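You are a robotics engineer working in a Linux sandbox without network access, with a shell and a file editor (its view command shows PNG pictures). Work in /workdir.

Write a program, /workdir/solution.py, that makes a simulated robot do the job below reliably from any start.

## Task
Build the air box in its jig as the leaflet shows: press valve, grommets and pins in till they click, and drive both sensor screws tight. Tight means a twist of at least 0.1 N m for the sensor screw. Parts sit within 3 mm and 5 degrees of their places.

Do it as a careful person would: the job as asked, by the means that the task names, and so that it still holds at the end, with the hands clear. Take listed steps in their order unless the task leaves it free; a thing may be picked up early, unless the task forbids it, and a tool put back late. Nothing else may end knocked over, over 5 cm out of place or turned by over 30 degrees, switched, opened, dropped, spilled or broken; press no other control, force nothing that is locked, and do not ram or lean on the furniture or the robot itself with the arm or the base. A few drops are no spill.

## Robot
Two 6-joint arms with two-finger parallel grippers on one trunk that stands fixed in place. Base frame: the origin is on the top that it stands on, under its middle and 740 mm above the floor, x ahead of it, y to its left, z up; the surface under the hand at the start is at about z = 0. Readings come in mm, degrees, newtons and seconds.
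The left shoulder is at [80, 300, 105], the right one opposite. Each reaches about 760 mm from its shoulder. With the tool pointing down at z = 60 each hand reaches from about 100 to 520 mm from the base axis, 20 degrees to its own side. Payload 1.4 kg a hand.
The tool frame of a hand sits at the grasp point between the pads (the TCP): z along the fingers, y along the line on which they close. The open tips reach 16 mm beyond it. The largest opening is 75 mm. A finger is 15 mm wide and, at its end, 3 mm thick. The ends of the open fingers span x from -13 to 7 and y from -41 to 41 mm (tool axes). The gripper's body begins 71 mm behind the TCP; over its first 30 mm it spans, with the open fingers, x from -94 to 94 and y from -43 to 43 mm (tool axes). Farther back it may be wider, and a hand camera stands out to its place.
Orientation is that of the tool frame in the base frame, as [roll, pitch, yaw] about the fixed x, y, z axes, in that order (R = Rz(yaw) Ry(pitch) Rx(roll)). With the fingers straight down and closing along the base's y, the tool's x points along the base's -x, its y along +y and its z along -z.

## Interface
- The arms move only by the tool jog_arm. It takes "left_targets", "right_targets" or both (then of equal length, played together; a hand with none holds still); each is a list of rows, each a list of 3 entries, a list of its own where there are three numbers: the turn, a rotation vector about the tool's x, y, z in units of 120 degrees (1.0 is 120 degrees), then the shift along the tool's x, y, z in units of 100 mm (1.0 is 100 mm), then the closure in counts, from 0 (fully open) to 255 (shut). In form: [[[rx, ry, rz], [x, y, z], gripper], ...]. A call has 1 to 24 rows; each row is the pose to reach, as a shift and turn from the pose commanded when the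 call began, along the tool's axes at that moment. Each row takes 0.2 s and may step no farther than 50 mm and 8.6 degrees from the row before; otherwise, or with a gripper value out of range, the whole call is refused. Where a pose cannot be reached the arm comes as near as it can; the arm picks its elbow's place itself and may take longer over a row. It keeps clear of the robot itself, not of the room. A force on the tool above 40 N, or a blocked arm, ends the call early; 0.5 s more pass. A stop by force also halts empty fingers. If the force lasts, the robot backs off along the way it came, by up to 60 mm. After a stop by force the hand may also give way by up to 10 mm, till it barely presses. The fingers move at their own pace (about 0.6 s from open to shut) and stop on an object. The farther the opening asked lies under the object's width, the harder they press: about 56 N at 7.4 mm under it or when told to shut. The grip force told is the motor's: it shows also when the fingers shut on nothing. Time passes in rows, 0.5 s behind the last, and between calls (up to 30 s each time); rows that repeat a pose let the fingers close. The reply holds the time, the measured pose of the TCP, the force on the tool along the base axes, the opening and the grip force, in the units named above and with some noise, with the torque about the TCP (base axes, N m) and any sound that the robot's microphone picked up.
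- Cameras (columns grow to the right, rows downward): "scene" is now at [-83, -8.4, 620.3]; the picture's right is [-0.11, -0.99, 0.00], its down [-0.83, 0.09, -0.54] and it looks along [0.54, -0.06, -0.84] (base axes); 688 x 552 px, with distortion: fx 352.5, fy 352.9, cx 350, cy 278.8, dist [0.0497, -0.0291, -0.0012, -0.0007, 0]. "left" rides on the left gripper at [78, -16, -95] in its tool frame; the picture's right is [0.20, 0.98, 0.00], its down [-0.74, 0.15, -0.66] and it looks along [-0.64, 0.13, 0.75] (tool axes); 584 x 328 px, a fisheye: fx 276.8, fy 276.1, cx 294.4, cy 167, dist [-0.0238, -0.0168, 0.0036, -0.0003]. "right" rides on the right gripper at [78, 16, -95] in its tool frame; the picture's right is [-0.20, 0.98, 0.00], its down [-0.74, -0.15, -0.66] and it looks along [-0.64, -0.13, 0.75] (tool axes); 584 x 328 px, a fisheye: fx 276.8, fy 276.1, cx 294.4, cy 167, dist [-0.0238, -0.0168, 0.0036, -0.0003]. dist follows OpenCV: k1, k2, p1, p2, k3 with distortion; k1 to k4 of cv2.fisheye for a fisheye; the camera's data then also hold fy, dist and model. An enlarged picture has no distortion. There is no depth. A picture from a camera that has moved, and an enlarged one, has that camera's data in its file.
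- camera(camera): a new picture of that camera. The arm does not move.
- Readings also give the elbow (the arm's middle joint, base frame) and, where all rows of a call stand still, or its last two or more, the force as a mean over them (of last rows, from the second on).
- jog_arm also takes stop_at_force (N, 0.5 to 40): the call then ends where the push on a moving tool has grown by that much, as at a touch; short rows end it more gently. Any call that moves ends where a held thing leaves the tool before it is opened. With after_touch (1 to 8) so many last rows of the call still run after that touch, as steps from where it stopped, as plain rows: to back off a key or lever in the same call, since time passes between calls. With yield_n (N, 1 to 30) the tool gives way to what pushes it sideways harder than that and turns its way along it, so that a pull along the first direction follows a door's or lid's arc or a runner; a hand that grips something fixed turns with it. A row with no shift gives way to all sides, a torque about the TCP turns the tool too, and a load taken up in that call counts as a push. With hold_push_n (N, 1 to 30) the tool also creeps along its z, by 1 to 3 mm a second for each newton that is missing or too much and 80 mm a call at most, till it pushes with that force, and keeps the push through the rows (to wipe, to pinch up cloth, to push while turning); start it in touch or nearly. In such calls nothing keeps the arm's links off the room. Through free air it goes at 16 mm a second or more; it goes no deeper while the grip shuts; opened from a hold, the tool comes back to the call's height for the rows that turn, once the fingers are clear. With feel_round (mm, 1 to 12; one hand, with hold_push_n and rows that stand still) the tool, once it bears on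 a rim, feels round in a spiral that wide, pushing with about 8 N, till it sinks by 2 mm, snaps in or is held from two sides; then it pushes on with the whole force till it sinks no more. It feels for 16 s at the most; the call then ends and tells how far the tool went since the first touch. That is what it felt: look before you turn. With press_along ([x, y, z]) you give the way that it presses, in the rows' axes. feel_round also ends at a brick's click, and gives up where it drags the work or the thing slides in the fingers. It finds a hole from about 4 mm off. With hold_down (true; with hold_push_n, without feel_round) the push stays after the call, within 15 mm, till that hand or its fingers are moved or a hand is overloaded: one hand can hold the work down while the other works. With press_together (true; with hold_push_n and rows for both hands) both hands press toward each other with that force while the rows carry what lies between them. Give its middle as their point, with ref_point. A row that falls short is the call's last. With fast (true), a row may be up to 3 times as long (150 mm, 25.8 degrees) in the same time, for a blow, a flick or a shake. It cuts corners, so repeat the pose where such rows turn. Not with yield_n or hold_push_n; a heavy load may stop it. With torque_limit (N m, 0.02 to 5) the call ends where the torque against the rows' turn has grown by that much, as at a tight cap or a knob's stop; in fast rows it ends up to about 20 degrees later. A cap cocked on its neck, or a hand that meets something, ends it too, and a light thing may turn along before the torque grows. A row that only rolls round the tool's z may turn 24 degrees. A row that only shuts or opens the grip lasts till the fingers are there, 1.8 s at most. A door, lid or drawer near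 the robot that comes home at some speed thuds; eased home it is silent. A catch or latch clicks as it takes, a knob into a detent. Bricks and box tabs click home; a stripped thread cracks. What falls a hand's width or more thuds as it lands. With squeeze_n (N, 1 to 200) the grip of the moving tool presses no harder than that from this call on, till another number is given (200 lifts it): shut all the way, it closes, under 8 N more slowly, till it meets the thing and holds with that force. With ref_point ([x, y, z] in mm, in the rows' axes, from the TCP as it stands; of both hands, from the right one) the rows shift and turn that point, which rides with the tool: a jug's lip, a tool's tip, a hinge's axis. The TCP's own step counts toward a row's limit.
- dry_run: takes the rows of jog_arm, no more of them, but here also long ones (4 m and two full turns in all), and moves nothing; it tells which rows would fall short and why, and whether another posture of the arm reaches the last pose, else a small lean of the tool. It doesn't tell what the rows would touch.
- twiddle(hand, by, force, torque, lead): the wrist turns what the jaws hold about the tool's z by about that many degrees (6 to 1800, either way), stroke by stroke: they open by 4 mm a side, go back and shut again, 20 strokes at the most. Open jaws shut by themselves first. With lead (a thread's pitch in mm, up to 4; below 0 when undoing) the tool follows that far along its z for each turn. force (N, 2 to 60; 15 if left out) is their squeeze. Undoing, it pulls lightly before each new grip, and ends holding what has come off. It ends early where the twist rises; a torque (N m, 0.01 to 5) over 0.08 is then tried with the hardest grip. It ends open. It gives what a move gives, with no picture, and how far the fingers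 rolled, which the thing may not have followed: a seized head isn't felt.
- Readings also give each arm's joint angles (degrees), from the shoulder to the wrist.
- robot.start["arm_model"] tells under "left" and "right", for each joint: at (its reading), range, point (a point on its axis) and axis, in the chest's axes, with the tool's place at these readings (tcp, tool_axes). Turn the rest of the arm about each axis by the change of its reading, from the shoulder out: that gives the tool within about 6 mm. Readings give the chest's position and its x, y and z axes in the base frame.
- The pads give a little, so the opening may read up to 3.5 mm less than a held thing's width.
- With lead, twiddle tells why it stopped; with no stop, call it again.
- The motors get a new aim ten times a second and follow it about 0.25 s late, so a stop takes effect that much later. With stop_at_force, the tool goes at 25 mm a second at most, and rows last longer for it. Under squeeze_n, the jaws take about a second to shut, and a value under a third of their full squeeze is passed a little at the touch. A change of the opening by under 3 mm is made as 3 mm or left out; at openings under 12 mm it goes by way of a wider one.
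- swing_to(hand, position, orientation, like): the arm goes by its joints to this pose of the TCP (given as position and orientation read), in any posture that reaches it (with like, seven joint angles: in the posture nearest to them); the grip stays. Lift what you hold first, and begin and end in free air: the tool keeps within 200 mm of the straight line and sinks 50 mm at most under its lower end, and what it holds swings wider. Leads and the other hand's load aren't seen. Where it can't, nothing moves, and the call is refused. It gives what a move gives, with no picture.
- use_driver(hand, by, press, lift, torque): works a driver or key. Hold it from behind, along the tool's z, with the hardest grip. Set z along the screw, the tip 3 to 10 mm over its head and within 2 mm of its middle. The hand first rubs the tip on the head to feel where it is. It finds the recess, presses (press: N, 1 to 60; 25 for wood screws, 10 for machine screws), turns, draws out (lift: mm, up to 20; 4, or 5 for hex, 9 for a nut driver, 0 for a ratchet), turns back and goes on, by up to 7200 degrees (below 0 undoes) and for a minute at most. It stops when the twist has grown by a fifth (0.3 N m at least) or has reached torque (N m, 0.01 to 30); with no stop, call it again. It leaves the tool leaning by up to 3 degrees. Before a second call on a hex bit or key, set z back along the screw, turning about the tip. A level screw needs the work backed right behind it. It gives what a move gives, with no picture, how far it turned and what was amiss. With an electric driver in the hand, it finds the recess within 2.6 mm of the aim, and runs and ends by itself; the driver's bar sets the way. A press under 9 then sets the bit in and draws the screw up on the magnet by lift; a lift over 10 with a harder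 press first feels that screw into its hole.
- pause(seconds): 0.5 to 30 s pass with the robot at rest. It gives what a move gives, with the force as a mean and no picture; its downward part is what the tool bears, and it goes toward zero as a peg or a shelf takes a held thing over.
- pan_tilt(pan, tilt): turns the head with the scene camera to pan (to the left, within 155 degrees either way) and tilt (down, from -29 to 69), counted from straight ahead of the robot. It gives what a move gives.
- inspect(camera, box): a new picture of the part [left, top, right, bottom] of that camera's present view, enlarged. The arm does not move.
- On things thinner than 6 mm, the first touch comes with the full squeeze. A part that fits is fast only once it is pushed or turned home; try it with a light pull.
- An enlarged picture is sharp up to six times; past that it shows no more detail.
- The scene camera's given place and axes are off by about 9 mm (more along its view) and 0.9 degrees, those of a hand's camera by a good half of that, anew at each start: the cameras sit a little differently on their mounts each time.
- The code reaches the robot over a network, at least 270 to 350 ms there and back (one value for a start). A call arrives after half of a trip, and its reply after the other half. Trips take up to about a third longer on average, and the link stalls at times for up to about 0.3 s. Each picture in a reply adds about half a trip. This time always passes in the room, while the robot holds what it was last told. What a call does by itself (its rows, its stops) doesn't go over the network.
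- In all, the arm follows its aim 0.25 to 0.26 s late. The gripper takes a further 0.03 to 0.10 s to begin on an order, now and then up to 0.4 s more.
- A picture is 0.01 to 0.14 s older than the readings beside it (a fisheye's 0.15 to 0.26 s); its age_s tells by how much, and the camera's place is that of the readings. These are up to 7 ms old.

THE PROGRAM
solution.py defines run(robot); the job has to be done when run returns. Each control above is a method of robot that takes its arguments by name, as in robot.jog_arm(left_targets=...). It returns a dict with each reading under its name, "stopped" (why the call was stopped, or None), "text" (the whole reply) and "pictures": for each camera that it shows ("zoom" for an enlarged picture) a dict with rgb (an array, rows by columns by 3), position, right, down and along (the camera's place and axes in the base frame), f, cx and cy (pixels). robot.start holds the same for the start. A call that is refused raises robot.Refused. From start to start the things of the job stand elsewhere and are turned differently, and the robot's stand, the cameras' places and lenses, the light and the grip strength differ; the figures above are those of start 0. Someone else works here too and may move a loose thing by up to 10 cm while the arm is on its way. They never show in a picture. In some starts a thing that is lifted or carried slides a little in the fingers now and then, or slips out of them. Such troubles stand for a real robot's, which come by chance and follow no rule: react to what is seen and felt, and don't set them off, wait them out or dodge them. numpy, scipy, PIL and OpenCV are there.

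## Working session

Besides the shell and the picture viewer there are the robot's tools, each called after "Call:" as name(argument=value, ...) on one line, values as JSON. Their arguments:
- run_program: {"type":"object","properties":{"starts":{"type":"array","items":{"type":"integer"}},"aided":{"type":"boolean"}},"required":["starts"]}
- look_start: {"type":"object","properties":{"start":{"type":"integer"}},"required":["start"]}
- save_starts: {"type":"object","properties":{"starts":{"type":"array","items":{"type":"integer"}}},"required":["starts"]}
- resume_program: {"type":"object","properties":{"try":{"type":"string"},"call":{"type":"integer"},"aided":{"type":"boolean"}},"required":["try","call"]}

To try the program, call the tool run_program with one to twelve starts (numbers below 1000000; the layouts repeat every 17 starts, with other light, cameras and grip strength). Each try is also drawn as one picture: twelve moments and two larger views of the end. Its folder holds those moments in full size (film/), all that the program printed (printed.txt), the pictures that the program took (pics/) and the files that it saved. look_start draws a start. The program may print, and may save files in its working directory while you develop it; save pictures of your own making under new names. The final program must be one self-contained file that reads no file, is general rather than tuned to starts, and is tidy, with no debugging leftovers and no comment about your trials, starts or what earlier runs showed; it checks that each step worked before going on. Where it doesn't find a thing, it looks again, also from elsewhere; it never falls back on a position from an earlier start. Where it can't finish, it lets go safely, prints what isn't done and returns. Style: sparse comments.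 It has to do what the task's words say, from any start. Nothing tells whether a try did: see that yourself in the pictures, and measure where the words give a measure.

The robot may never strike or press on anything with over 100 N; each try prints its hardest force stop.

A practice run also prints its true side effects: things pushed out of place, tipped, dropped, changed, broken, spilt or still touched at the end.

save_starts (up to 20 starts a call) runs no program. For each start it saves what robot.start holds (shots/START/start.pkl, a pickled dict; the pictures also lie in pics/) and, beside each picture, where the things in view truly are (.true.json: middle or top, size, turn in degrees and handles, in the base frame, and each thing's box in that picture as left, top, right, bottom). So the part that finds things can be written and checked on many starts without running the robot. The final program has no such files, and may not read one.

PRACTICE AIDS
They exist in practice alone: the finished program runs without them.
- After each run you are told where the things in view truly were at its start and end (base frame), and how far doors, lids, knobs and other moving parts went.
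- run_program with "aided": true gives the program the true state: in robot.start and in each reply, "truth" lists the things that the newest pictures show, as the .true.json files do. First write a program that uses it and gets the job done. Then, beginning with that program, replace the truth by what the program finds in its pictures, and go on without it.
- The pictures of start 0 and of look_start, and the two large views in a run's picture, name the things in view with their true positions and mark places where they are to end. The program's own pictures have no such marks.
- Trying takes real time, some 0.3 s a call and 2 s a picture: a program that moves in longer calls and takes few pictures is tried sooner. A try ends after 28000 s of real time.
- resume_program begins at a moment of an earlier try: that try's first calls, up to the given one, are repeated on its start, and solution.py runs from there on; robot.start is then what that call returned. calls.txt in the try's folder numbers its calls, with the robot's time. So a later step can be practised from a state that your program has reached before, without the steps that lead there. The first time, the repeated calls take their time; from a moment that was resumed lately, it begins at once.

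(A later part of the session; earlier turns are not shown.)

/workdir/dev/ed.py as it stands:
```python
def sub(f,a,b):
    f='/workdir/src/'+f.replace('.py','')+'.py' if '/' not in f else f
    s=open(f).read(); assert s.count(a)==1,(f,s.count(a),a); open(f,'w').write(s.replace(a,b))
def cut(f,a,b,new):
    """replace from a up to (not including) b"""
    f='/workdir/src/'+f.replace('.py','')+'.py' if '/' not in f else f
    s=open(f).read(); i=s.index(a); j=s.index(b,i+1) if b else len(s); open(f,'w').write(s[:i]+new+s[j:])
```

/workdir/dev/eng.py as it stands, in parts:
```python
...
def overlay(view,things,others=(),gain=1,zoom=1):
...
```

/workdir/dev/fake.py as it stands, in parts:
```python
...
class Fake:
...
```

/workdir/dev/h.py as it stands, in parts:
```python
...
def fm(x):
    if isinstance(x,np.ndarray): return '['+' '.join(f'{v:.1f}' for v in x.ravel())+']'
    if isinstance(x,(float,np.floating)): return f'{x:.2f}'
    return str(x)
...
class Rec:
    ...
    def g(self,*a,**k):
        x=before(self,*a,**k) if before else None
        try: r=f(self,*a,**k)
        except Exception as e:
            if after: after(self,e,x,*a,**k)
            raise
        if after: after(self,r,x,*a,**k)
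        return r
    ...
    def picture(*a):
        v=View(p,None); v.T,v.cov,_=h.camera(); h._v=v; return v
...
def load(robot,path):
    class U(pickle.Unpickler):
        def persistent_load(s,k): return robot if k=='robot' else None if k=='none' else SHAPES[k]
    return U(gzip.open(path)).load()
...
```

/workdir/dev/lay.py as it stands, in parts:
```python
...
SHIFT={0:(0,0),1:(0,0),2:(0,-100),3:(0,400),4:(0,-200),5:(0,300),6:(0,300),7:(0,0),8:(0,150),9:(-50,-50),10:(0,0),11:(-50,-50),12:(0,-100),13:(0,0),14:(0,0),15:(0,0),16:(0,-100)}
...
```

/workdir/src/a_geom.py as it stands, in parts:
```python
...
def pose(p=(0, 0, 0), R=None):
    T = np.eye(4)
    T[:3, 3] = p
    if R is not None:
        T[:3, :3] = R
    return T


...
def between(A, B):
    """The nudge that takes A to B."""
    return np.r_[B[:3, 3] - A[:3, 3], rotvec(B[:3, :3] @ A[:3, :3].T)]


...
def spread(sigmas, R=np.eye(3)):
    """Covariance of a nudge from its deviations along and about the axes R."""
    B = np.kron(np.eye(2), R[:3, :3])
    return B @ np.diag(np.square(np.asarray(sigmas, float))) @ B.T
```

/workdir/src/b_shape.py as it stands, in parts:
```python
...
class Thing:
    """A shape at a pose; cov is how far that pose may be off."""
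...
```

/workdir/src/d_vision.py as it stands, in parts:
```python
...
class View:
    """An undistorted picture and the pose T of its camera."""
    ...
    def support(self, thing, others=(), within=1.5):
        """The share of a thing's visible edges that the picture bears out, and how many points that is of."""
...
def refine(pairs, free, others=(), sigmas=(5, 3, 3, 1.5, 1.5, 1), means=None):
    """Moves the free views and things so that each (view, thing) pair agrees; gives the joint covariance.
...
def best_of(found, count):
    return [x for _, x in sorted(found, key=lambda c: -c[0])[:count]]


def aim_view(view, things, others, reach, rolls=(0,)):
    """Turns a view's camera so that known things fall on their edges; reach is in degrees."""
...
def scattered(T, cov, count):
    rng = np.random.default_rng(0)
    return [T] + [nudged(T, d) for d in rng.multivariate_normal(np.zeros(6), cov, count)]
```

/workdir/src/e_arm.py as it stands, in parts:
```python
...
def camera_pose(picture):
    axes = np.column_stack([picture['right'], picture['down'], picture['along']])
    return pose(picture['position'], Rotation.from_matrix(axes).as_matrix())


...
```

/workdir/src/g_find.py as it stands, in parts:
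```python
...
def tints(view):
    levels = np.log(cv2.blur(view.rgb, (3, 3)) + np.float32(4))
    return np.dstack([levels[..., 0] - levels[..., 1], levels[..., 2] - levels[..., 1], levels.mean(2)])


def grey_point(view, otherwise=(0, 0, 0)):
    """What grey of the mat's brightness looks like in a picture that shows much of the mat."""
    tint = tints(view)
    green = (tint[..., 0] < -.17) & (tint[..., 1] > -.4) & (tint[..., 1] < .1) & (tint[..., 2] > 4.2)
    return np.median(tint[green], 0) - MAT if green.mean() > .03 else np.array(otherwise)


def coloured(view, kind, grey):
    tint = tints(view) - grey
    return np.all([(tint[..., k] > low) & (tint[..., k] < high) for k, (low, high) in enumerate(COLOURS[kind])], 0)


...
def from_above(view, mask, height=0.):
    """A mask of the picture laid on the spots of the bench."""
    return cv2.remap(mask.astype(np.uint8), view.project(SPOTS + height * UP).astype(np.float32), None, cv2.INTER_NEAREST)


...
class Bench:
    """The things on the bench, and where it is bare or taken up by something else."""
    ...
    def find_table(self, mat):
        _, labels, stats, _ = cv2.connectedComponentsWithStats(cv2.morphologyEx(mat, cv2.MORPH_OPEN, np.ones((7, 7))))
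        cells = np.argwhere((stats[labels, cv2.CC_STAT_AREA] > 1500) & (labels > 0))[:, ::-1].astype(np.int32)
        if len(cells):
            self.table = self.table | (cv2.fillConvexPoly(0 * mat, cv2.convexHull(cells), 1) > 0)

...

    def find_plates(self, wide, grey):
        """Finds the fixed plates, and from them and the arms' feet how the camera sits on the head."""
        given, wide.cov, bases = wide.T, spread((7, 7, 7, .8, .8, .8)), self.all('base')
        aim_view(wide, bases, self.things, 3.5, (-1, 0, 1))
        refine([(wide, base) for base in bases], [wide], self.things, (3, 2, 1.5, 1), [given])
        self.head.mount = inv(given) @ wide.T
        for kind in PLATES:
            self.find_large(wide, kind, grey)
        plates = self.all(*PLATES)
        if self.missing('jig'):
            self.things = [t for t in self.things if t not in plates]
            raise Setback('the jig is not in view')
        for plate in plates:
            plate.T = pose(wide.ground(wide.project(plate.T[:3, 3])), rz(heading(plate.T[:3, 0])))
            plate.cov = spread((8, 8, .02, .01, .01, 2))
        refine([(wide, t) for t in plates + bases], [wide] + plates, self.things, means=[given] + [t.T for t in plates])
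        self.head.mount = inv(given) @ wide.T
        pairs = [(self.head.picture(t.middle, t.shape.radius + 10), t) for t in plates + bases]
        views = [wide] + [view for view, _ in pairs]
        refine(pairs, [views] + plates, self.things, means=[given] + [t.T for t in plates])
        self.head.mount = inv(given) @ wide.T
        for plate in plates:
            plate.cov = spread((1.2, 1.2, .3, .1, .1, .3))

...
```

```bash
cd /workdir; cat src/a_geom.py src/c_models.py; grep -n "^def \|^class \|    def " src/b_shape.py
```

```text
"""Builds the compact air box in its jig with two arms. Lengths are in mm, angles in degrees."""
import itertools
import math
import re
from collections import namedtuple
from contextlib import suppress
from functools import partial

import cv2
import numpy as np
from scipy.spatial import ConvexHull, distance
from scipy.spatial.transform import Rotation

# ---------------------------------------------------------------- geometry

DEG = math.pi / 180
UP = np.array([0., 0., 1.])
norm = np.linalg.norm


def rot(vector):
    return cv2.Rodrigues(np.asarray(vector, float) * DEG)[0]


def rotvec(R):
    return Rotation.from_matrix(R[:3, :3]).as_rotvec() / DEG


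def rx(a):
    c, s = math.cos(a * DEG), math.sin(a * DEG)
    return np.array([[1, 0, 0], [0, c, -s], [0, s, c]])


def ry(a):
    c, s = math.cos(a * DEG), math.sin(a * DEG)
    return np.array([[c, 0, s], [0, 1, 0], [-s, 0, c]])


def rz(a):
    c, s = math.cos(a * DEG), math.sin(a * DEG)
    return np.array([[c, -s, 0], [s, c, 0], [0, 0, 1]])


def pose(p=(0, 0, 0), R=None):
    T = np.eye(4)
    T[:3, 3] = p
    if R is not None:
        T[:3, :3] = R
    return T


def inv(T):
    return pose(-T[:3, :3].T @ T[:3, 3], T[:3, :3].T)


def apply(T, points):
    return np.asarray(points, float) @ T[:3, :3].T + T[:3, 3]


def unit(v):
    return v / (norm(v, axis=-1, keepdims=True) + 1e-12)


def wrap(a):
    return (a + 180) % 360 - 180


def shifted(T, v):
    return pose(T[:3, 3] + v, T[:3, :3])


def raised(T, height):
    return shifted(T, height * UP)


def nudged(T, d):
    """T shifted by d[:3] and turned about its own origin by d[3:], in the outer axes."""
    return pose(T[:3, 3] + d[:3], rot(d[3:]) @ T[:3, :3])


def between(A, B):
    """The nudge that takes A to B."""
    return np.r_[B[:3, 3] - A[:3, 3], rotvec(B[:3, :3] @ A[:3, :3].T)]


def angle(u, v):
    return math.acos(np.clip(unit(u) @ unit(v), -1, 1)) / DEG


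def turn_onto(u, v):
    return rot(unit(np.cross(u, v)) * angle(u, v))


def heading(v):
    return math.atan2(v[1], v[0]) / DEG


def spread(sigmas, R=np.eye(3)):
    """Covariance of a nudge from its deviations along and about the axes R."""
    B = np.kron(np.eye(2), R[:3, :3])
    return B @ np.diag(np.square(np.asarray(sigmas, float))) @ B.T


# ---------------------------------------------------------------- the parts

PLATES, LARGE = ('jig', 'rack', 'stand'), ('housing', 'filter', 'cover')
SMALL = ('sensor', 'grommet', 'valve', 'pin', 'screw')
COUNTS = dict(housing=1, filter=1, cover=1, sensor=1, grommet=3, valve=1, pin=4, screw=2)
EARS = [(-124, 0), (124, 38), (124, -38)]
LUGS = list(itertools.product((-60, 60), (-80, 80)))
BOSS = (-40, -14.6)
SCREW_HOLES = [(-53, 0), (-5, 0)]
SOCKET = (-32, 0)
RACK_HOLES = {'grommet': [(-90, 26), (-28, 26), (34, 26)], 'valve': [(90, 26)],
              'pin': [(x, -30) for x in (-75, -25, 25, 75)]}
STAND_HOLES = {'sensor': [(-55, 30)], 'screw': [(-70, -32), (-25, -32)]}
TOPS = dict(housing=(0, 0, 4.4), filter=(0, 0, 57), cover=(-6, 0, 65), sensor=(0, 0, 23.7), grommet=(0, 0, 11.5),
            valve=(0, 0, 11), pin=(0, 0, 13), screw=(0, 0, 4.1))
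FLANGE = 68.4

# The leaflet's steps: where a part ends on its host, how deep it goes in, from how high it comes, and the push in N.
Seat = namedtuple('Seat', 'kind host at depth lift push')
SEATS = [Seat('housing', 'jig', (0, 0, 12), 16, 28, 0),
         Seat('valve', 'housing', (*BOSS, 12), 7.2, 20, 30),
         *[Seat('grommet', 'housing', (*ear, 55), 11, 23, 30) for ear in EARS],
         Seat('filter', 'housing', (0, 0, 25.5), 30, 52, 0),
         Seat('cover', 'housing', (0, 0, 63), 7, 24, 0),
         *[Seat('pin', 'cover', (*lug, 13), 16, 26, 30) for lug in LUGS],
         Seat('sensor', 'cover', (*SOCKET, 65), 23.7, 32, 10),
         *[Seat('screw', 'cover', (*hole, 75.4), 7, 13, 0) for hole in SCREW_HOLES]]
BORES = {'grommet': 10.3, 'valve': 7.3, 'pin': 4.3, 'sensor': 7.3, 'screw': 2.7}


def plate(x, y, top, inset, bolt, holes=()):
    s = Shape(2)
    s.box(-x, x, -y, y, 0, top)
    for a, b in itertools.product((-1, 1), repeat=2):
        for radius in (bolt, bolt / 2):
            s.ring((a * (x - inset), b * (y - inset), top), radius)
    for kind in holes:
        for hole in holes[kind]:
            s.ring((*hole, top), BORES[kind])
    return s


def jig_shape():
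    s = plate(148.6, 88.6, 12, 8.6, 4)
    section = np.array([[0, 12], [12, 12], [12, 28], [4, 28], [0, 23]])
    blocks = [(turn, 61, x, 17) for turn in (0, 180) for x in (-53, 53)] + [(90, 91, 0, 18), (270, 91, 0, 18)]
    for turn, out, x, half in blocks:
        s.prism(*[np.c_[np.full(5, x + end), section + [out, 0]] @ rz(turn).T for end in (-half, half)])
    for ear in EARS:
        s.lathe((*ear, 0), [(13, 12), (13, 54)])
    return s


def stand_shape():
    s = plate(100, 55, 18, 7, 3, STAND_HOLES)
    s.lathe((60, 0, 0), [(11, 18), (11, 60)])
    s.block(38, 82, -22, 22, 60, 118, 12)  # the screwdriver's handle
    return s


def housing_shape():
    s = Shape(2)
    for x, y, z, r in ((98, 67.6, 69.5, 10), (98, 67.6, 51, 10), (95, 64, 69.5, 9), (95, 64, 55.5, 9),
                       (86, 56, 55.5, 6), (86, 56, 4.4, 6), (89.5, 61, 0, 10)):
        s.loop(outline(-x, x, -y, y, z, r))
    for xi, yi, x, y, low, high in ((95, 64, 98, 67.6, 51, 69.5), (86, 56, 89.5, 61, 0, 55.5), (86, 56, 95, 64, 51, 55.5)):
        for a in (-1, 1):
            s.block(*sorted((a * xi, a * x)), 3 - y, y - 3, low, high)
            s.block(3 - x, x - 3, *sorted((a * yi, a * y)), low, high)
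    s.block(-86, 86, -56, 56, 0, 4.4)
    for x, y in EARS:
        s.lathe((x, y, 0), [(17, 43), (17, 55)])
        s.ring((x, y, 55), 10)
        s.block(*sorted((.72 * x, .9 * x)), y - 10, y + 10, 43, 54)
    for lug in LUGS:
        s.lathe((*lug, 0), [(11, 58), (11, 70)])
        s.ring((*lug, 70), 4.9)
    s.lathe((*BOSS, 0), [(12, 4.4), (12, 12)])
    s.ring((*BOSS, 12), 7.3)
    s.lathe((0, 0, 29), [(19, 61), (19, 94)], rx(-90))
    s.ring((0, 94, 29), 15.7, rx(-90))
    return s


def filter_shape():
    s = Shape(2)
    s.box(-93, 93, -63, 63, 32, 38, 8.5)
    s.box(-83.5, 83.5, -52.5, 52.5, 0, 32)
    s.box(-25, 25, -6, 6, 38, 57)
    for a in (-1, 1):
        s.loop(outline(-77.4, 77.4, 5 * a, 50 * a, 38))
    return s


def cover_shape():
    s = Shape(2)
    s.box(-98, 98, -68, 68, 7, 11, 12.5)
    s.block(-93, 93, -63, 63, 0, 7, 8)
    s.solid(outline(-93, 93, -63, 63, 11, 8, 1), outline(-74, 74, -44, 44, 39, 8, 1))
    s.loop(outline(-93, 93, -63, 63, 11, 8))
    for lug in LUGS:
        s.lathe((*lug, 0), [(11, 7), (11, 13)])
        s.ring((*lug, 13), 5.1)
    s.box(-63, 5, -18, 18, 39, 65)
    s.block(5, 28, -18, 18, 39, 56)
    s.loop(outline(SOCKET[0] - 7.5, SOCKET[0] + 7.5, -7.2, 7.2, 65))
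    for hole in SCREW_HOLES:
        s.ring((*hole, 65), 2.9)
    s.lathe((54, 0, 0), [(22, 39), (22, 79)])
    s.ring((54, 0, 79), 17.6)
    return s


def sensor_shape():
    s = Shape(.8)
    s.box(-29, 35, -11, 11, 0, 3.4)
    for x, y in SCREW_HOLES:
        s.ring((x - SOCKET[0], y, 3.4), 3.6)
    shoulder, top = outline(-11.6, 11.6, -11, 11, 21.7, 2, 1), outline(-9.6, 9.6, -9, 9, 23.7, .1, 1)
    s.prism(shoulder - [0, 0, 17.3], shoulder)
    s.solid(shoulder, top)
    s.loop(top[::2])
    s.box(-6.1, 6.1, -23.5, -11, 9, 20.6)
    s.box(-6.9, 6.9, -6, 6, -23.7, 0)
    return s


def turned(profile, rings=None, bore=0):
    s = Shape(.8)
    s.lathe((0, 0, 0), profile, rings=rings)
    if bore:
        s.ring((0, 0, profile[-1][1]), bore)
    return s


def pole_shape():
    s = Shape(20)
    s.lathe((0, 0, 0), [(55, 0), (55, 16), (44, 16), (44, 60), (26, 60), (26, 160)])
    return s


def base_shape():
    s = Shape(2)
    for radius, low, high in ((40, 0, 60), (52, 60, 140)):
        s.block(-radius, radius, -radius, radius, low, high, .58 * radius)
    for a in (-1, 1):
        s.edge((35.5 * a, -90, 2), (35.5 * a, -35, 2))
        for y in (-90, -50):
            s.ring((20 * a, y, 2), 2.7)
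    s.edge((-25, -100, 2), (25, -100, 2))
    return s


SHAPES = {name: shape.done() for name, shape in dict(
    jig=jig_shape(), rack=plate(115, 55, 18, 7, 3, RACK_HOLES), stand=stand_shape(), pole=pole_shape(), base=base_shape(),
    housing=housing_shape(), filter=filter_shape(), cover=cover_shape(), sensor=sensor_shape(),
    valve=turned([(5.8, -7.2), (7, -6), (7, 0), (11, 0), (11, 9.6), (9.5, 11)], (0, 2, 3, 4, 5)),
    grommet=turned([(8.6, -11), (10, -9.6), (10, 0), (14.5, 0), (14.5, 10), (9, 10), (9, 11.5)], (0, 3, 4, 6), 3.1),
    pin=turned([(2.6, -16), (4, -14.6), (4, 0), (8, 0), (8, 11.8), (6.8, 13)], (0, 2, 3, 5)),
    screw=turned([(1.9, -14), (2.9, -13), (2.9, 0), (5.4, 0), (5.4, 3), (4.3, 4.1)], (0, 2, 3, 5))).items()}

# ---------------------------------------------------------------- the hand

# Sections of a finger as (z, back, front, thickness), from its tip up.
FINGER = np.array([[15.5, -4, 6.5, 2.8], [12, -7.5, 6.6, 3.3], [-12.3, -29, 7, 7.3], [-39, -55, 10, 16],
                   [-60, -94, 12, 25]])


def fingers_shape(width):
    s = Shape(1)
    for side in (-1, 1):
        def place(points):
            return (np.array(points, float) + [0, width / 2, 0]) * [1, side, 1]

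        sections = [place(outline(back, front, 0, thick, z)) for z, back, front, thick in FINGER]
        for low, high in zip(sections, sections[1:]):
            s.solid(low, high)
        for ends in (((6.6, 2.9, 14), (6.7, 7.25, -12.3)), ((6.5, .8, 15), (6.5, 2.2, 15)),
                     ((5.5, 0, 14.7), (-3.5, 0, 14.2)), ((-6.8, 0, 12.1), (-16.8, 0, 1.5))):
            s.edge(*place(ends))
    s.block(-94, 14, -75, 75, -95, -60)
    return s.done()
4:def outline(x0, x1, y0, y1, z, radius=0., pieces=4):
13:class Shape:
17:    def __init__(self, step=1.5):
21:    def count(self, length):
24:    def edge(self, a, b):
30:    def loop(self, points):
34:    def ring(self, centre, radius, R=np.eye(3)):
40:    def solid(self, low, high):
51:    def prism(self, low, high):
58:    def block(self, x0, x1, y0, y1, z0, z1, radius=0.):
61:    def box(self, x0, x1, y0, y1, z0, z1, radius=0.):
68:    def lathe(self, centre, profile, R=np.eye(3), rings=None):
84:    def done(self):
95:    def edges(self, eye):
106:    def hides(self, eye, points, inset=.12):
120:    def distance(self, points, beyond=40.):
130:class Thing:
133:    def __init__(self, shape, T=None, kind=None):
138:    def middle(self):
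141:    def overlaps(self, other):
```

```bash
cd /workdir; cat dev/fake.py dev/q4.py dev/ed.py lg.sh; head -20 runs/033_start119/log.txt; head -30 runs/033_start119/calls.txt | cut -c1-150; ls runs/033_start119/pics | head -30; ls mos; grep -h "STEP [18] " runs/033_*/log.txt; ps aux | grep -c mon.txt
```

```text
"""offline stand-in for the robot's scene camera, from saved tiles"""
from lay import *
class Fake:
    def __init__(s,n):
        d=pickle.load(open(f'/workdir/mos/{n}.pkl','rb')); s.start=d['start']; s.n=n; s.calls=0
        s.truth=[]
        for t in d['truth']:
            if t not in s.truth: s.truth.append(t)
        s.tiles=[(np.array(b,float),dict(p,rgb=cv2.imdecode(p['rgb'],1))) for b,p in d['tiles']]
        s.lens=s.start['pictures']['scene']
    def inspect(s,camera,box):
        s.calls+=1
        b=np.array(box,float); L=s.lens; wide=s.tiles[0][1]
        if b[2]-b[0]>600: return {'pictures':{'zoom':wide}}
        px=np.array([[b[0],b[1]],[b[2],b[3]]]); n=(px-(L['cx'],L['cy']))/L['f']
        f=688/(n[1,0]-n[0,0]); size=(688,int(f*(n[1,1]-n[0,1]))); c=-n[0]*f
        out=None
        for _,t in s.tiles:
            k=f/t['f']; src=t['rgb']
            if k<.7: src=cv2.GaussianBlur(src,(0,0),.35/k)
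            M=np.array([[k,0,c[0]-.5-k*(t['cx']-.5)],[0,k,c[1]-.5-k*(t['cy']-.5)]])
            im=cv2.warpAffine(src,M,size,flags=cv2.INTER_LINEAR,borderMode=cv2.BORDER_REPLICATE)
            m=cv2.warpAffine(np.ones(src.shape[:2],'u1'),M,size,flags=cv2.INTER_NEAREST)>0
            out=im if out is None else np.where(m[...,None],im,out)
        return {'pictures':{'zoom':dict(wide,rgb=out,f=f,cx=c[0],cy=c[1])}}
from h import *
h,v=restore(128,329); j=h.job; seat=SEATS[2]; p=h.held
tool=h.tool_for(p,j.home(seat),inv(h.grip),h.grip_width,30,23); goal=h.joints(raised(tool,23)); g=h.bench.ground(p)
print(h.q,goal)
up=climb(h,h.q,(15,30,50,75,105,140,180,230)); print(np.array(up))
for c in (0,3): print(g.clearance(h,np.array(up),h.width,h.load(),c), crowding(h,np.array(up)))
path=np.linspace(up[4],goal,20); print(g.clearance(h,path,h.width,h.load(),3),crowding(h,path))
def sub(f,a,b):
    f='/workdir/src/'+f.replace('.py','')+'.py' if '/' not in f else f
    s=open(f).read(); assert s.count(a)==1,(f,s.count(a),a); open(f,'w').write(s.replace(a,b))
def cut(f,a,b,new):
    """replace from a up to (not including) b"""
    f='/workdir/src/'+f.replace('.py','')+'.py' if '/' not in f else f
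    s=open(f).read(); i=s.index(a); j=s.index(b,i+1) if b else len(s); open(f,'w').write(s[:i]+new+s[j:])
#!/bin/bash
# lg.sh START [depth 0..3] [from call] [to call]
d=$(ls -d /workdir/runs/*_start$1 | tail -1); [ -d /workdir/runs/$1 ] && d=/workdir/runs/$1
awk -v D=${2:-1} -v a=${3:-0} -v b=${4:-99999} '{n=substr($0,1,4)+0; if (substr($0,1,4)!~/^ *[0-9]+$/) {if(last>=a&&last<=b)print; next}; last=n; r=substr($0,6); match(r,/^ */); if (RLENGTH<=2*D && n>=a && n<=b) print}' $d/log.txt | cut -c1-190
   0 STEP 0 find the parts robot 0s real 0s cpu 1s mem 110
   0   recover
  13   survey the jig is not in view MISSING jig MISSING rack MISSING stand MISSING housing MISSING filter MISSING cover MISSING sensor MISSING grommet MISSING valve MISSING pin MISSING screw
  13 !! Setback: the jig is not in view
  13    at persist take_stock survey find_plates
  13   recover
  61   survey  MISSING housing MISSING filter MISSING screw
  61     found cover [476.4 -416.4 40.8] TRUE-est [10.6 -5.6 -1.8] tilt 0/0 dyaw -1
  61     found sensor [178.9 -192.1 24.0] TRUE-est [11.1 -0.9 0.0] tilt 0/0 dyaw -1
  61     found grommet [74.7 8.4 11.5] TRUE-est [14.3 -1.4 -0.5] tilt 0/1
  61     found grommet [92.6 162.2 11.4] TRUE-est [16.4 -3.2 -0.4] tilt 0/0
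  61     found grommet [459.5 -7.6 11.3] TRUE-est [15.5 -5.4 -0.3] tilt 180/179
  61     found valve [305.0 -21.7 21.1] TRUE-est [14.0 -4.3 -0.1] tilt 0/1
  61     found pin [309.7 386.1 8.0] TRUE-est [19.3 -4.1 -0.0] tilt 90/90
  61     found pin [213.4 168.9 8.0] TRUE-est [16.6 -3.9 -0.0] tilt 90/89
  61     found pin [264.4 33.1 20.0] TRUE-est [14.6 -4.1 -0.0] tilt 90/89
  61     found pin [353.7 114.2 8.0] TRUE-est [16.3 -4.2 -0.0] tilt 90/90
  61     found screw [447.2 -259.7 4.5] TRUE-est [12.8 -5.3 -0.5] tilt 78/78
  61   recover
  99   survey  MISSING screw
1 1.0 s swing_to
2 1.4 s dry_run
3 4.8 s jog_arm
4 10.5 s jog_arm
5 11.6 s swing_to
6 12.1 s dry_run
7 15.5 s jog_arm
8 21.2 s jog_arm
9 21.5 s inspect
10 24.1 s inspect
11 24.8 s inspect
12 27.6 s inspect
13 30.3 s inspect
14 31.0 s inspect
15 33.7 s inspect
16 36.1 s inspect
17 38.8 s inspect
18 39.6 s inspect
19 40.1 s inspect
20 40.5 s inspect
21 41.1 s inspect
22 41.6 s inspect
23 43.4 s inspect
24 44.3 s inspect
25 46.9 s inspect
26 49.9 s inspect
27 50.6 s inspect
28 51.5 s inspect
29 52.1 s inspect
30 52.6 s inspect
000_left.json
000_left.png
000_right.json
000_right.png
000_scene.json
000_scene.png
011_zoom.json
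011_zoom.png
012_zoom.json
012_zoom.png
013_zoom.json
013_zoom.png
014_zoom.json
014_zoom.png
016_zoom.json
016_zoom.png
017_zoom.json
017_zoom.png
018_zoom.json
018_zoom.png
020_zoom.json
020_zoom.png
021_zoom.json
021_zoom.png
023_zoom.json
023_zoom.png
024_zoom.json
024_zoom.png
025_zoom.json
025_zoom.png
120.pkl
121.pkl
128.pkl
129.pkl
17.pkl
20.pkl
21.pkl
22.pkl
24.pkl
25.pkl
29.pkl
30.pkl
31.pkl
33.pkl
 119 STEP 1 fit the housing robot 180s real 305s cpu 73s mem 355
  99 STEP 1 fit the housing robot 149s real 262s cpu 52s mem 308
 722 STEP 8 fit the pin robot 1311s real 1525s cpu 160s mem 349
  93 STEP 1 fit the housing robot 145s real 241s cpu 44s mem 296
  63 STEP 1 fit the housing robot 124s real 197s cpu 40s mem 295
 142 STEP 1 fit the housing robot 222s real 324s cpu 61s mem 301
 492 STEP 8 fit the pin robot 930s real 1007s cpu 126s mem 309
  65 STEP 1 fit the housing robot 124s real 214s cpu 48s mem 290
 429 STEP 8 fit the pin robot 866s real 885s cpu 119s mem 327
  87 STEP 1 fit the housing robot 127s real 229s cpu 41s mem 296
  92 STEP 1 fit the housing robot 154s real 243s cpu 50s mem 290
 733 STEP 8 fit the pin robot 1427s real 1659s cpu 191s mem 338
1
```

```bash
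cd /workdir/dev; cat > q5.py <<'F'
from h import *
import json,glob
def pic(f):
    j=json.load(open(f[:-3]+'json')); j['rgb']=cv2.imread(f)[...,::-1].copy(); return j
for d in sorted(glob.glob('/workdir/runs/033_*')):
    f=sorted(glob.glob(d+'/pics/*_zoom.png'))
    p=next(p for p in map(pic,f) if p['f']<400)
    class R: start=pickle.load(open('/workdir/shots/0/start.pkl','rb'))
    b=Bench(R); wide=View(p,camera_pose(p)); given=wide.T; wide.cov=spread((7,7,7,.8,.8,.8)); bases=b.all('base')
    s=aim_view(wide,bases,b.things,3.5,(-1,0,1)); a=between(given,wide.T)
    refine([(wide,x) for x in bases],[wide],b.things,(3,2,1.5,1),[given])
    print(d[-3:],f'{s:.2f}',fm(a),fm(between(given,wide.T)),[np.round(wide.support(x,b.things),2).tolist() for x in bases])
    if d.endswith('119'): cv2.imwrite('/workdir/pics/m.png',overlay(wide,b.things,b.things,2)[...,::-1])
F
python3 q5.py
```

```text
119 0.41 [0.0 0.0 0.0 0.4 -1.2 -0.9] [6.0 -0.4 -1.4 0.1 -0.7 -0.4] [[0.38, 145.0], [0.95, 145.0]]
120 0.62 [0.0 0.0 0.0 0.5 -0.1 0.3] [-1.9 1.5 4.4 0.3 0.1 0.0] [[1.0, 145.0], [0.99, 145.0]]
121 0.51 [0.0 0.0 0.0 -0.3 -0.4 -1.4] [1.7 -3.7 0.0 -0.3 -0.2 -0.8] [[0.49, 145.0], [0.98, 145.0]]
122 0.43 [0.0 0.0 0.0 0.3 0.7 -0.8] [-4.2 -0.1 0.7 0.2 0.5 -0.5] [[0.9, 145.0], [0.41, 145.0]]
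123 0.69 [0.0 0.0 0.0 -0.7 -0.4 0.8] [0.5 -2.6 1.3 -0.5 -0.2 0.5] [[1.0, 145.0], [0.91, 145.0]]
126 0.66 [0.0 0.0 0.0 0.3 0.0 1.4] [-0.3 2.1 -0.1 0.1 -0.0 0.7] [[0.94, 145.0], [0.99, 145.0]]
128 0.71 [0.0 0.0 0.0 -1.3 -1.0 -0.6] [3.9 -4.1 -0.3 -0.7 -0.6 0.1] [[1.0, 145.0], [0.88, 145.0]]
129 0.69 [0.0 0.0 0.0 -0.1 -0.0 1.1] [-0.7 -0.0 2.3 -0.0 -0.1 0.5] [[1.0, 145.0], [1.0, 145.0]]
```

```bash
cd /workdir/dev; cat > e1.py <<'F'
from ed import *
cut('g_find','    def find_plates(self, wide, grey):','        for kind in PLATES:\n            self.find_large','''    def find_plates(self, wide, grey):
        """Finds the fixed plates, and from them and the arms' feet how the camera sits on the head."""
        given, wide.cov, bases = wide.T @ inv(self.head.mount), spread((7, 7, 7, .8, .8, .8)), self.all('base')
        results = []
        for wide.T in scattered(given, wide.cov, 30):
            aim_view(wide, bases, self.things, 3.5, (-1, 0, 1))
            refine([(wide, base) for base in bases], [wide], self.things, (4, 3, 2, 1.5, 1), [given])
            results.append((np.mean([wide.support(base, self.things)[0] for base in bases]), wide.T))
            if results[-1][0] > .93:
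                break
        wide.T = best_of(results, 1)[0]
        self.head.mount = inv(given) @ wide.T
''')
F
python3 e1.py
cat > q5.py <<'F'
from h import *
import json,glob,fake
def pic(f):
    j=json.load(open(f[:-3]+'json')); j['rgb']=cv2.imread(f)[...,::-1].copy(); return j
for d in sorted(glob.glob('/workdir/runs/03[23]_*')):
    f=sorted(glob.glob(d+'/pics/*_zoom.png'))
    P=[p for p in map(pic,f[:14])]; i=next(i for i,p in enumerate(P) if p['f']<400)
    R=fake.Fake(120); R.tiles=[(None,p) for p in [P[i]]+sorted([p for p in P[i+1:i+12] if p['f']>400 and p['rgb'].shape[1]==688],key=lambda p:p['f'])]
    R.lens=R.start['pictures']['scene']=dict(R.lens,**{k:v for k,v in json.load(open(d+'/pics/000_scene.json')).items() if k in('f','cx','cy')})
    b=Bench(R); wide=b.head.picture(); g=grey_point(wide); t=time.process_time()
    b.find_table(from_above(wide, coloured(wide, 'mat', g) & (tints(wide)[..., 2] > g[2] - .7)))
    try: b.find_plates(wide,g)
    except Setback as e: print(e)
    s=int(d.split('start')[1]); dx,dy=SHIFT[s%17]
    print(s,f'{time.process_time()-t:.0f}s',[round(wide.support(x,b.things)[0],2) for x in b.all('base',*PLATES)],[fm(x.T[:2,3]-(dx,dy)) for x in b.all(*PLATES)])
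F
python3 q5.py
```

```text
102 9s [1.0, 0.96, 0.78, 0.89, 0.82] ['[335.4 -99.6]', '[295.4 205.3]', '[295.6 -389.7]']
105 8s [0.92, 1.0, 0.81, 0.86, 0.83] ['[335.4 -99.8]', '[295.5 205.2]', '[295.7 -390.0]']
106 9s [1.0, 0.95, 0.85, 0.93, 0.89] ['[335.7 -100.3]', '[295.8 205.0]', '[295.8 -390.7]']
109 9s [1.0, 0.99, 0.85, 0.93, 0.91] ['[335.6 -100.1]', '[295.6 205.1]', '[295.6 -390.5]']
the jig is not in view
119 9s [1.0, 0.4] []
120 9s [1.0, 0.96, 0.84, 0.92, 0.9] ['[335.3 -99.6]', '[295.6 205.3]', '[295.6 -389.6]']
121 10s [1.0, 0.96, 0.81, 0.94, 0.93] ['[335.2 -99.9]', '[295.6 205.2]', '[295.6 -390.1]']
122 9s [0.86, 0.99, 0.84, 0.89, 0.9] ['[335.7 -100.3]', '[295.8 204.7]', '[295.7 -390.5]']
123 8s [1.0, 0.91, 0.82, 0.9, 0.85] ['[335.7 -100.4]', '[295.8 205.0]', '[295.7 -390.6]']
126 9s [1.0, 0.99, 0.84, 0.91, 0.92] ['[335.4 -100.1]', '[295.5 205.0]', '[295.6 -390.3]']
128 8s [1.0, 0.86, 0.79, 0.89, 0.84] ['[334.6 -99.6]', '[295.5 205.3]', '[295.6 -389.6]']
129 10s [1.0, 1.0, 0.84, 0.93, 0.92] ['[335.1 -99.7]', '[295.5 205.2]', '[295.6 -390.0]']
```

```bash
cd /workdir/dev; cat > q6.py <<'F'
from h import *
import json,glob,fake
def pic(f):
    j=json.load(open(f[:-3]+'json')); j['rgb']=cv2.imread(f)[...,::-1].copy(); return j
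d='/workdir/runs/033_start119'; p=pic(d+'/pics/011_zoom.png')
class R: start=pickle.load(open('/workdir/shots/0/start.pkl','rb'))
b=Bench(R); wide=View(p,camera_pose(p)); given=wide.T; wide.cov=spread((7,7,7,.8,.8,.8)); bases=b.all('base')
res=[]
for wide.T in scattered(given, wide.cov, 30):
    aim_view(wide, bases, b.things, 3.5, (-1, 0, 1))
    refine([(wide, base) for base in bases], [wide], b.things, (4, 3, 2, 1.5, 1), [given])
    res.append((np.mean([wide.support(x,b.things)[0] for x in bases]),wide.T))
for s,T in sorted(res,key=lambda r:-r[0])[:5]: print(round(s,2),fm(between(given,T)))
wide.T=best_of(res,1)[0]
dx,dy=SHIFT[0]
th=b.things+[Thing(SHAPES[k],pose((x+dx,y+dy,0),rz(-90)),k) for k,x,y in (('jig',335,-100),('rack',295,205),('stand',295,-390))]
cv2.imwrite('/workdir/pics/m.png',overlay(wide,th,th,2)[...,::-1])
F
python3 q6.py
```

```text
0.7 [6.7 -3.9 -3.5 -0.6 -0.7 -0.6]
0.7 [6.6 -4.0 -3.1 -0.6 -0.7 -0.6]
0.7 [6.4 -4.1 -2.4 -0.6 -0.7 -0.6]
0.7 [6.3 -4.1 -2.2 -0.6 -0.7 -0.6]
0.7 [6.3 -4.1 -2.2 -0.6 -0.7 -0.6]
```

View /workdir/pics/m.png

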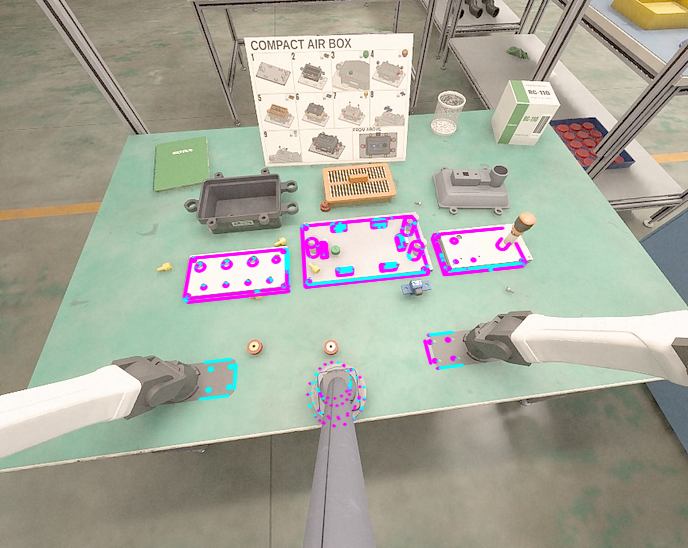

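```bash
cd /workdir/dev; cat > e1.py <<'F'
from ed import *
sub('g_find','''        given, wide.cov, bases = wide.T @ inv(self.head.mount), spread((7, 7, 7, .8, .8, .8)), self.all('base')
        results = []
        for wide.T in scattered(given, wide.cov, 30):
''','''        given, bases, results = wide.T @ inv(self.head.mount), self.all('base'), []
        wide.cov = spread((8, 8, 18, .8, .8, .8), given)
        for wide.T in [given @ pose(depth * UP) for depth in sorted(range(-42, 43, 7), key=abs)] + scattered(given, wide.cov, 20):
''')
F
python3 e1.py; python3 q5.py
```

```text
102 9s [1.0, 0.99, 0.78, 0.89, 0.82] ['[335.5 -100.0]', '[295.5 205.1]', '[295.6 -390.3]']
105 9s [0.92, 1.0, 0.81, 0.86, 0.83] ['[335.4 -99.8]', '[295.5 205.2]', '[295.7 -390.0]']
106 9s [1.0, 0.95, 0.85, 0.93, 0.89] ['[335.6 -100.3]', '[295.8 205.0]', '[295.7 -390.7]']
109 10s [1.0, 0.99, 0.85, 0.93, 0.91] ['[335.5 -100.1]', '[295.6 205.1]', '[295.6 -390.5]']
119 9s [1.0, 0.9, 0.82, 0.91, 0.87] ['[335.6 -99.8]', '[295.7 205.3]', '[295.7 -390.1]']
120 10s [1.0, 0.96, 0.84, 0.92, 0.9] ['[335.3 -99.7]', '[295.6 205.3]', '[295.5 -389.6]']
121 10s [1.0, 0.96, 0.81, 0.94, 0.93] ['[335.1 -99.9]', '[295.5 205.2]', '[295.6 -389.9]']
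122 9s [0.91, 0.99, 0.84, 0.89, 0.9] ['[335.7 -99.7]', '[295.7 205.5]', '[295.8 -390.1]']
123 9s [1.0, 0.91, 0.82, 0.9, 0.85] ['[335.7 -100.4]', '[295.8 205.0]', '[295.7 -390.6]']
126 10s [1.0, 0.99, 0.84, 0.91, 0.92] ['[335.4 -100.1]', '[295.5 205.0]', '[295.6 -390.3]']
128 9s [1.0, 0.86, 0.78, 0.89, 0.84] ['[334.6 -99.6]', '[295.5 205.3]', '[295.6 -389.5]']
129 12s [1.0, 1.0, 0.84, 0.93, 0.91] ['[335.1 -99.7]', '[295.5 205.2]', '[295.6 -390.0]']
```

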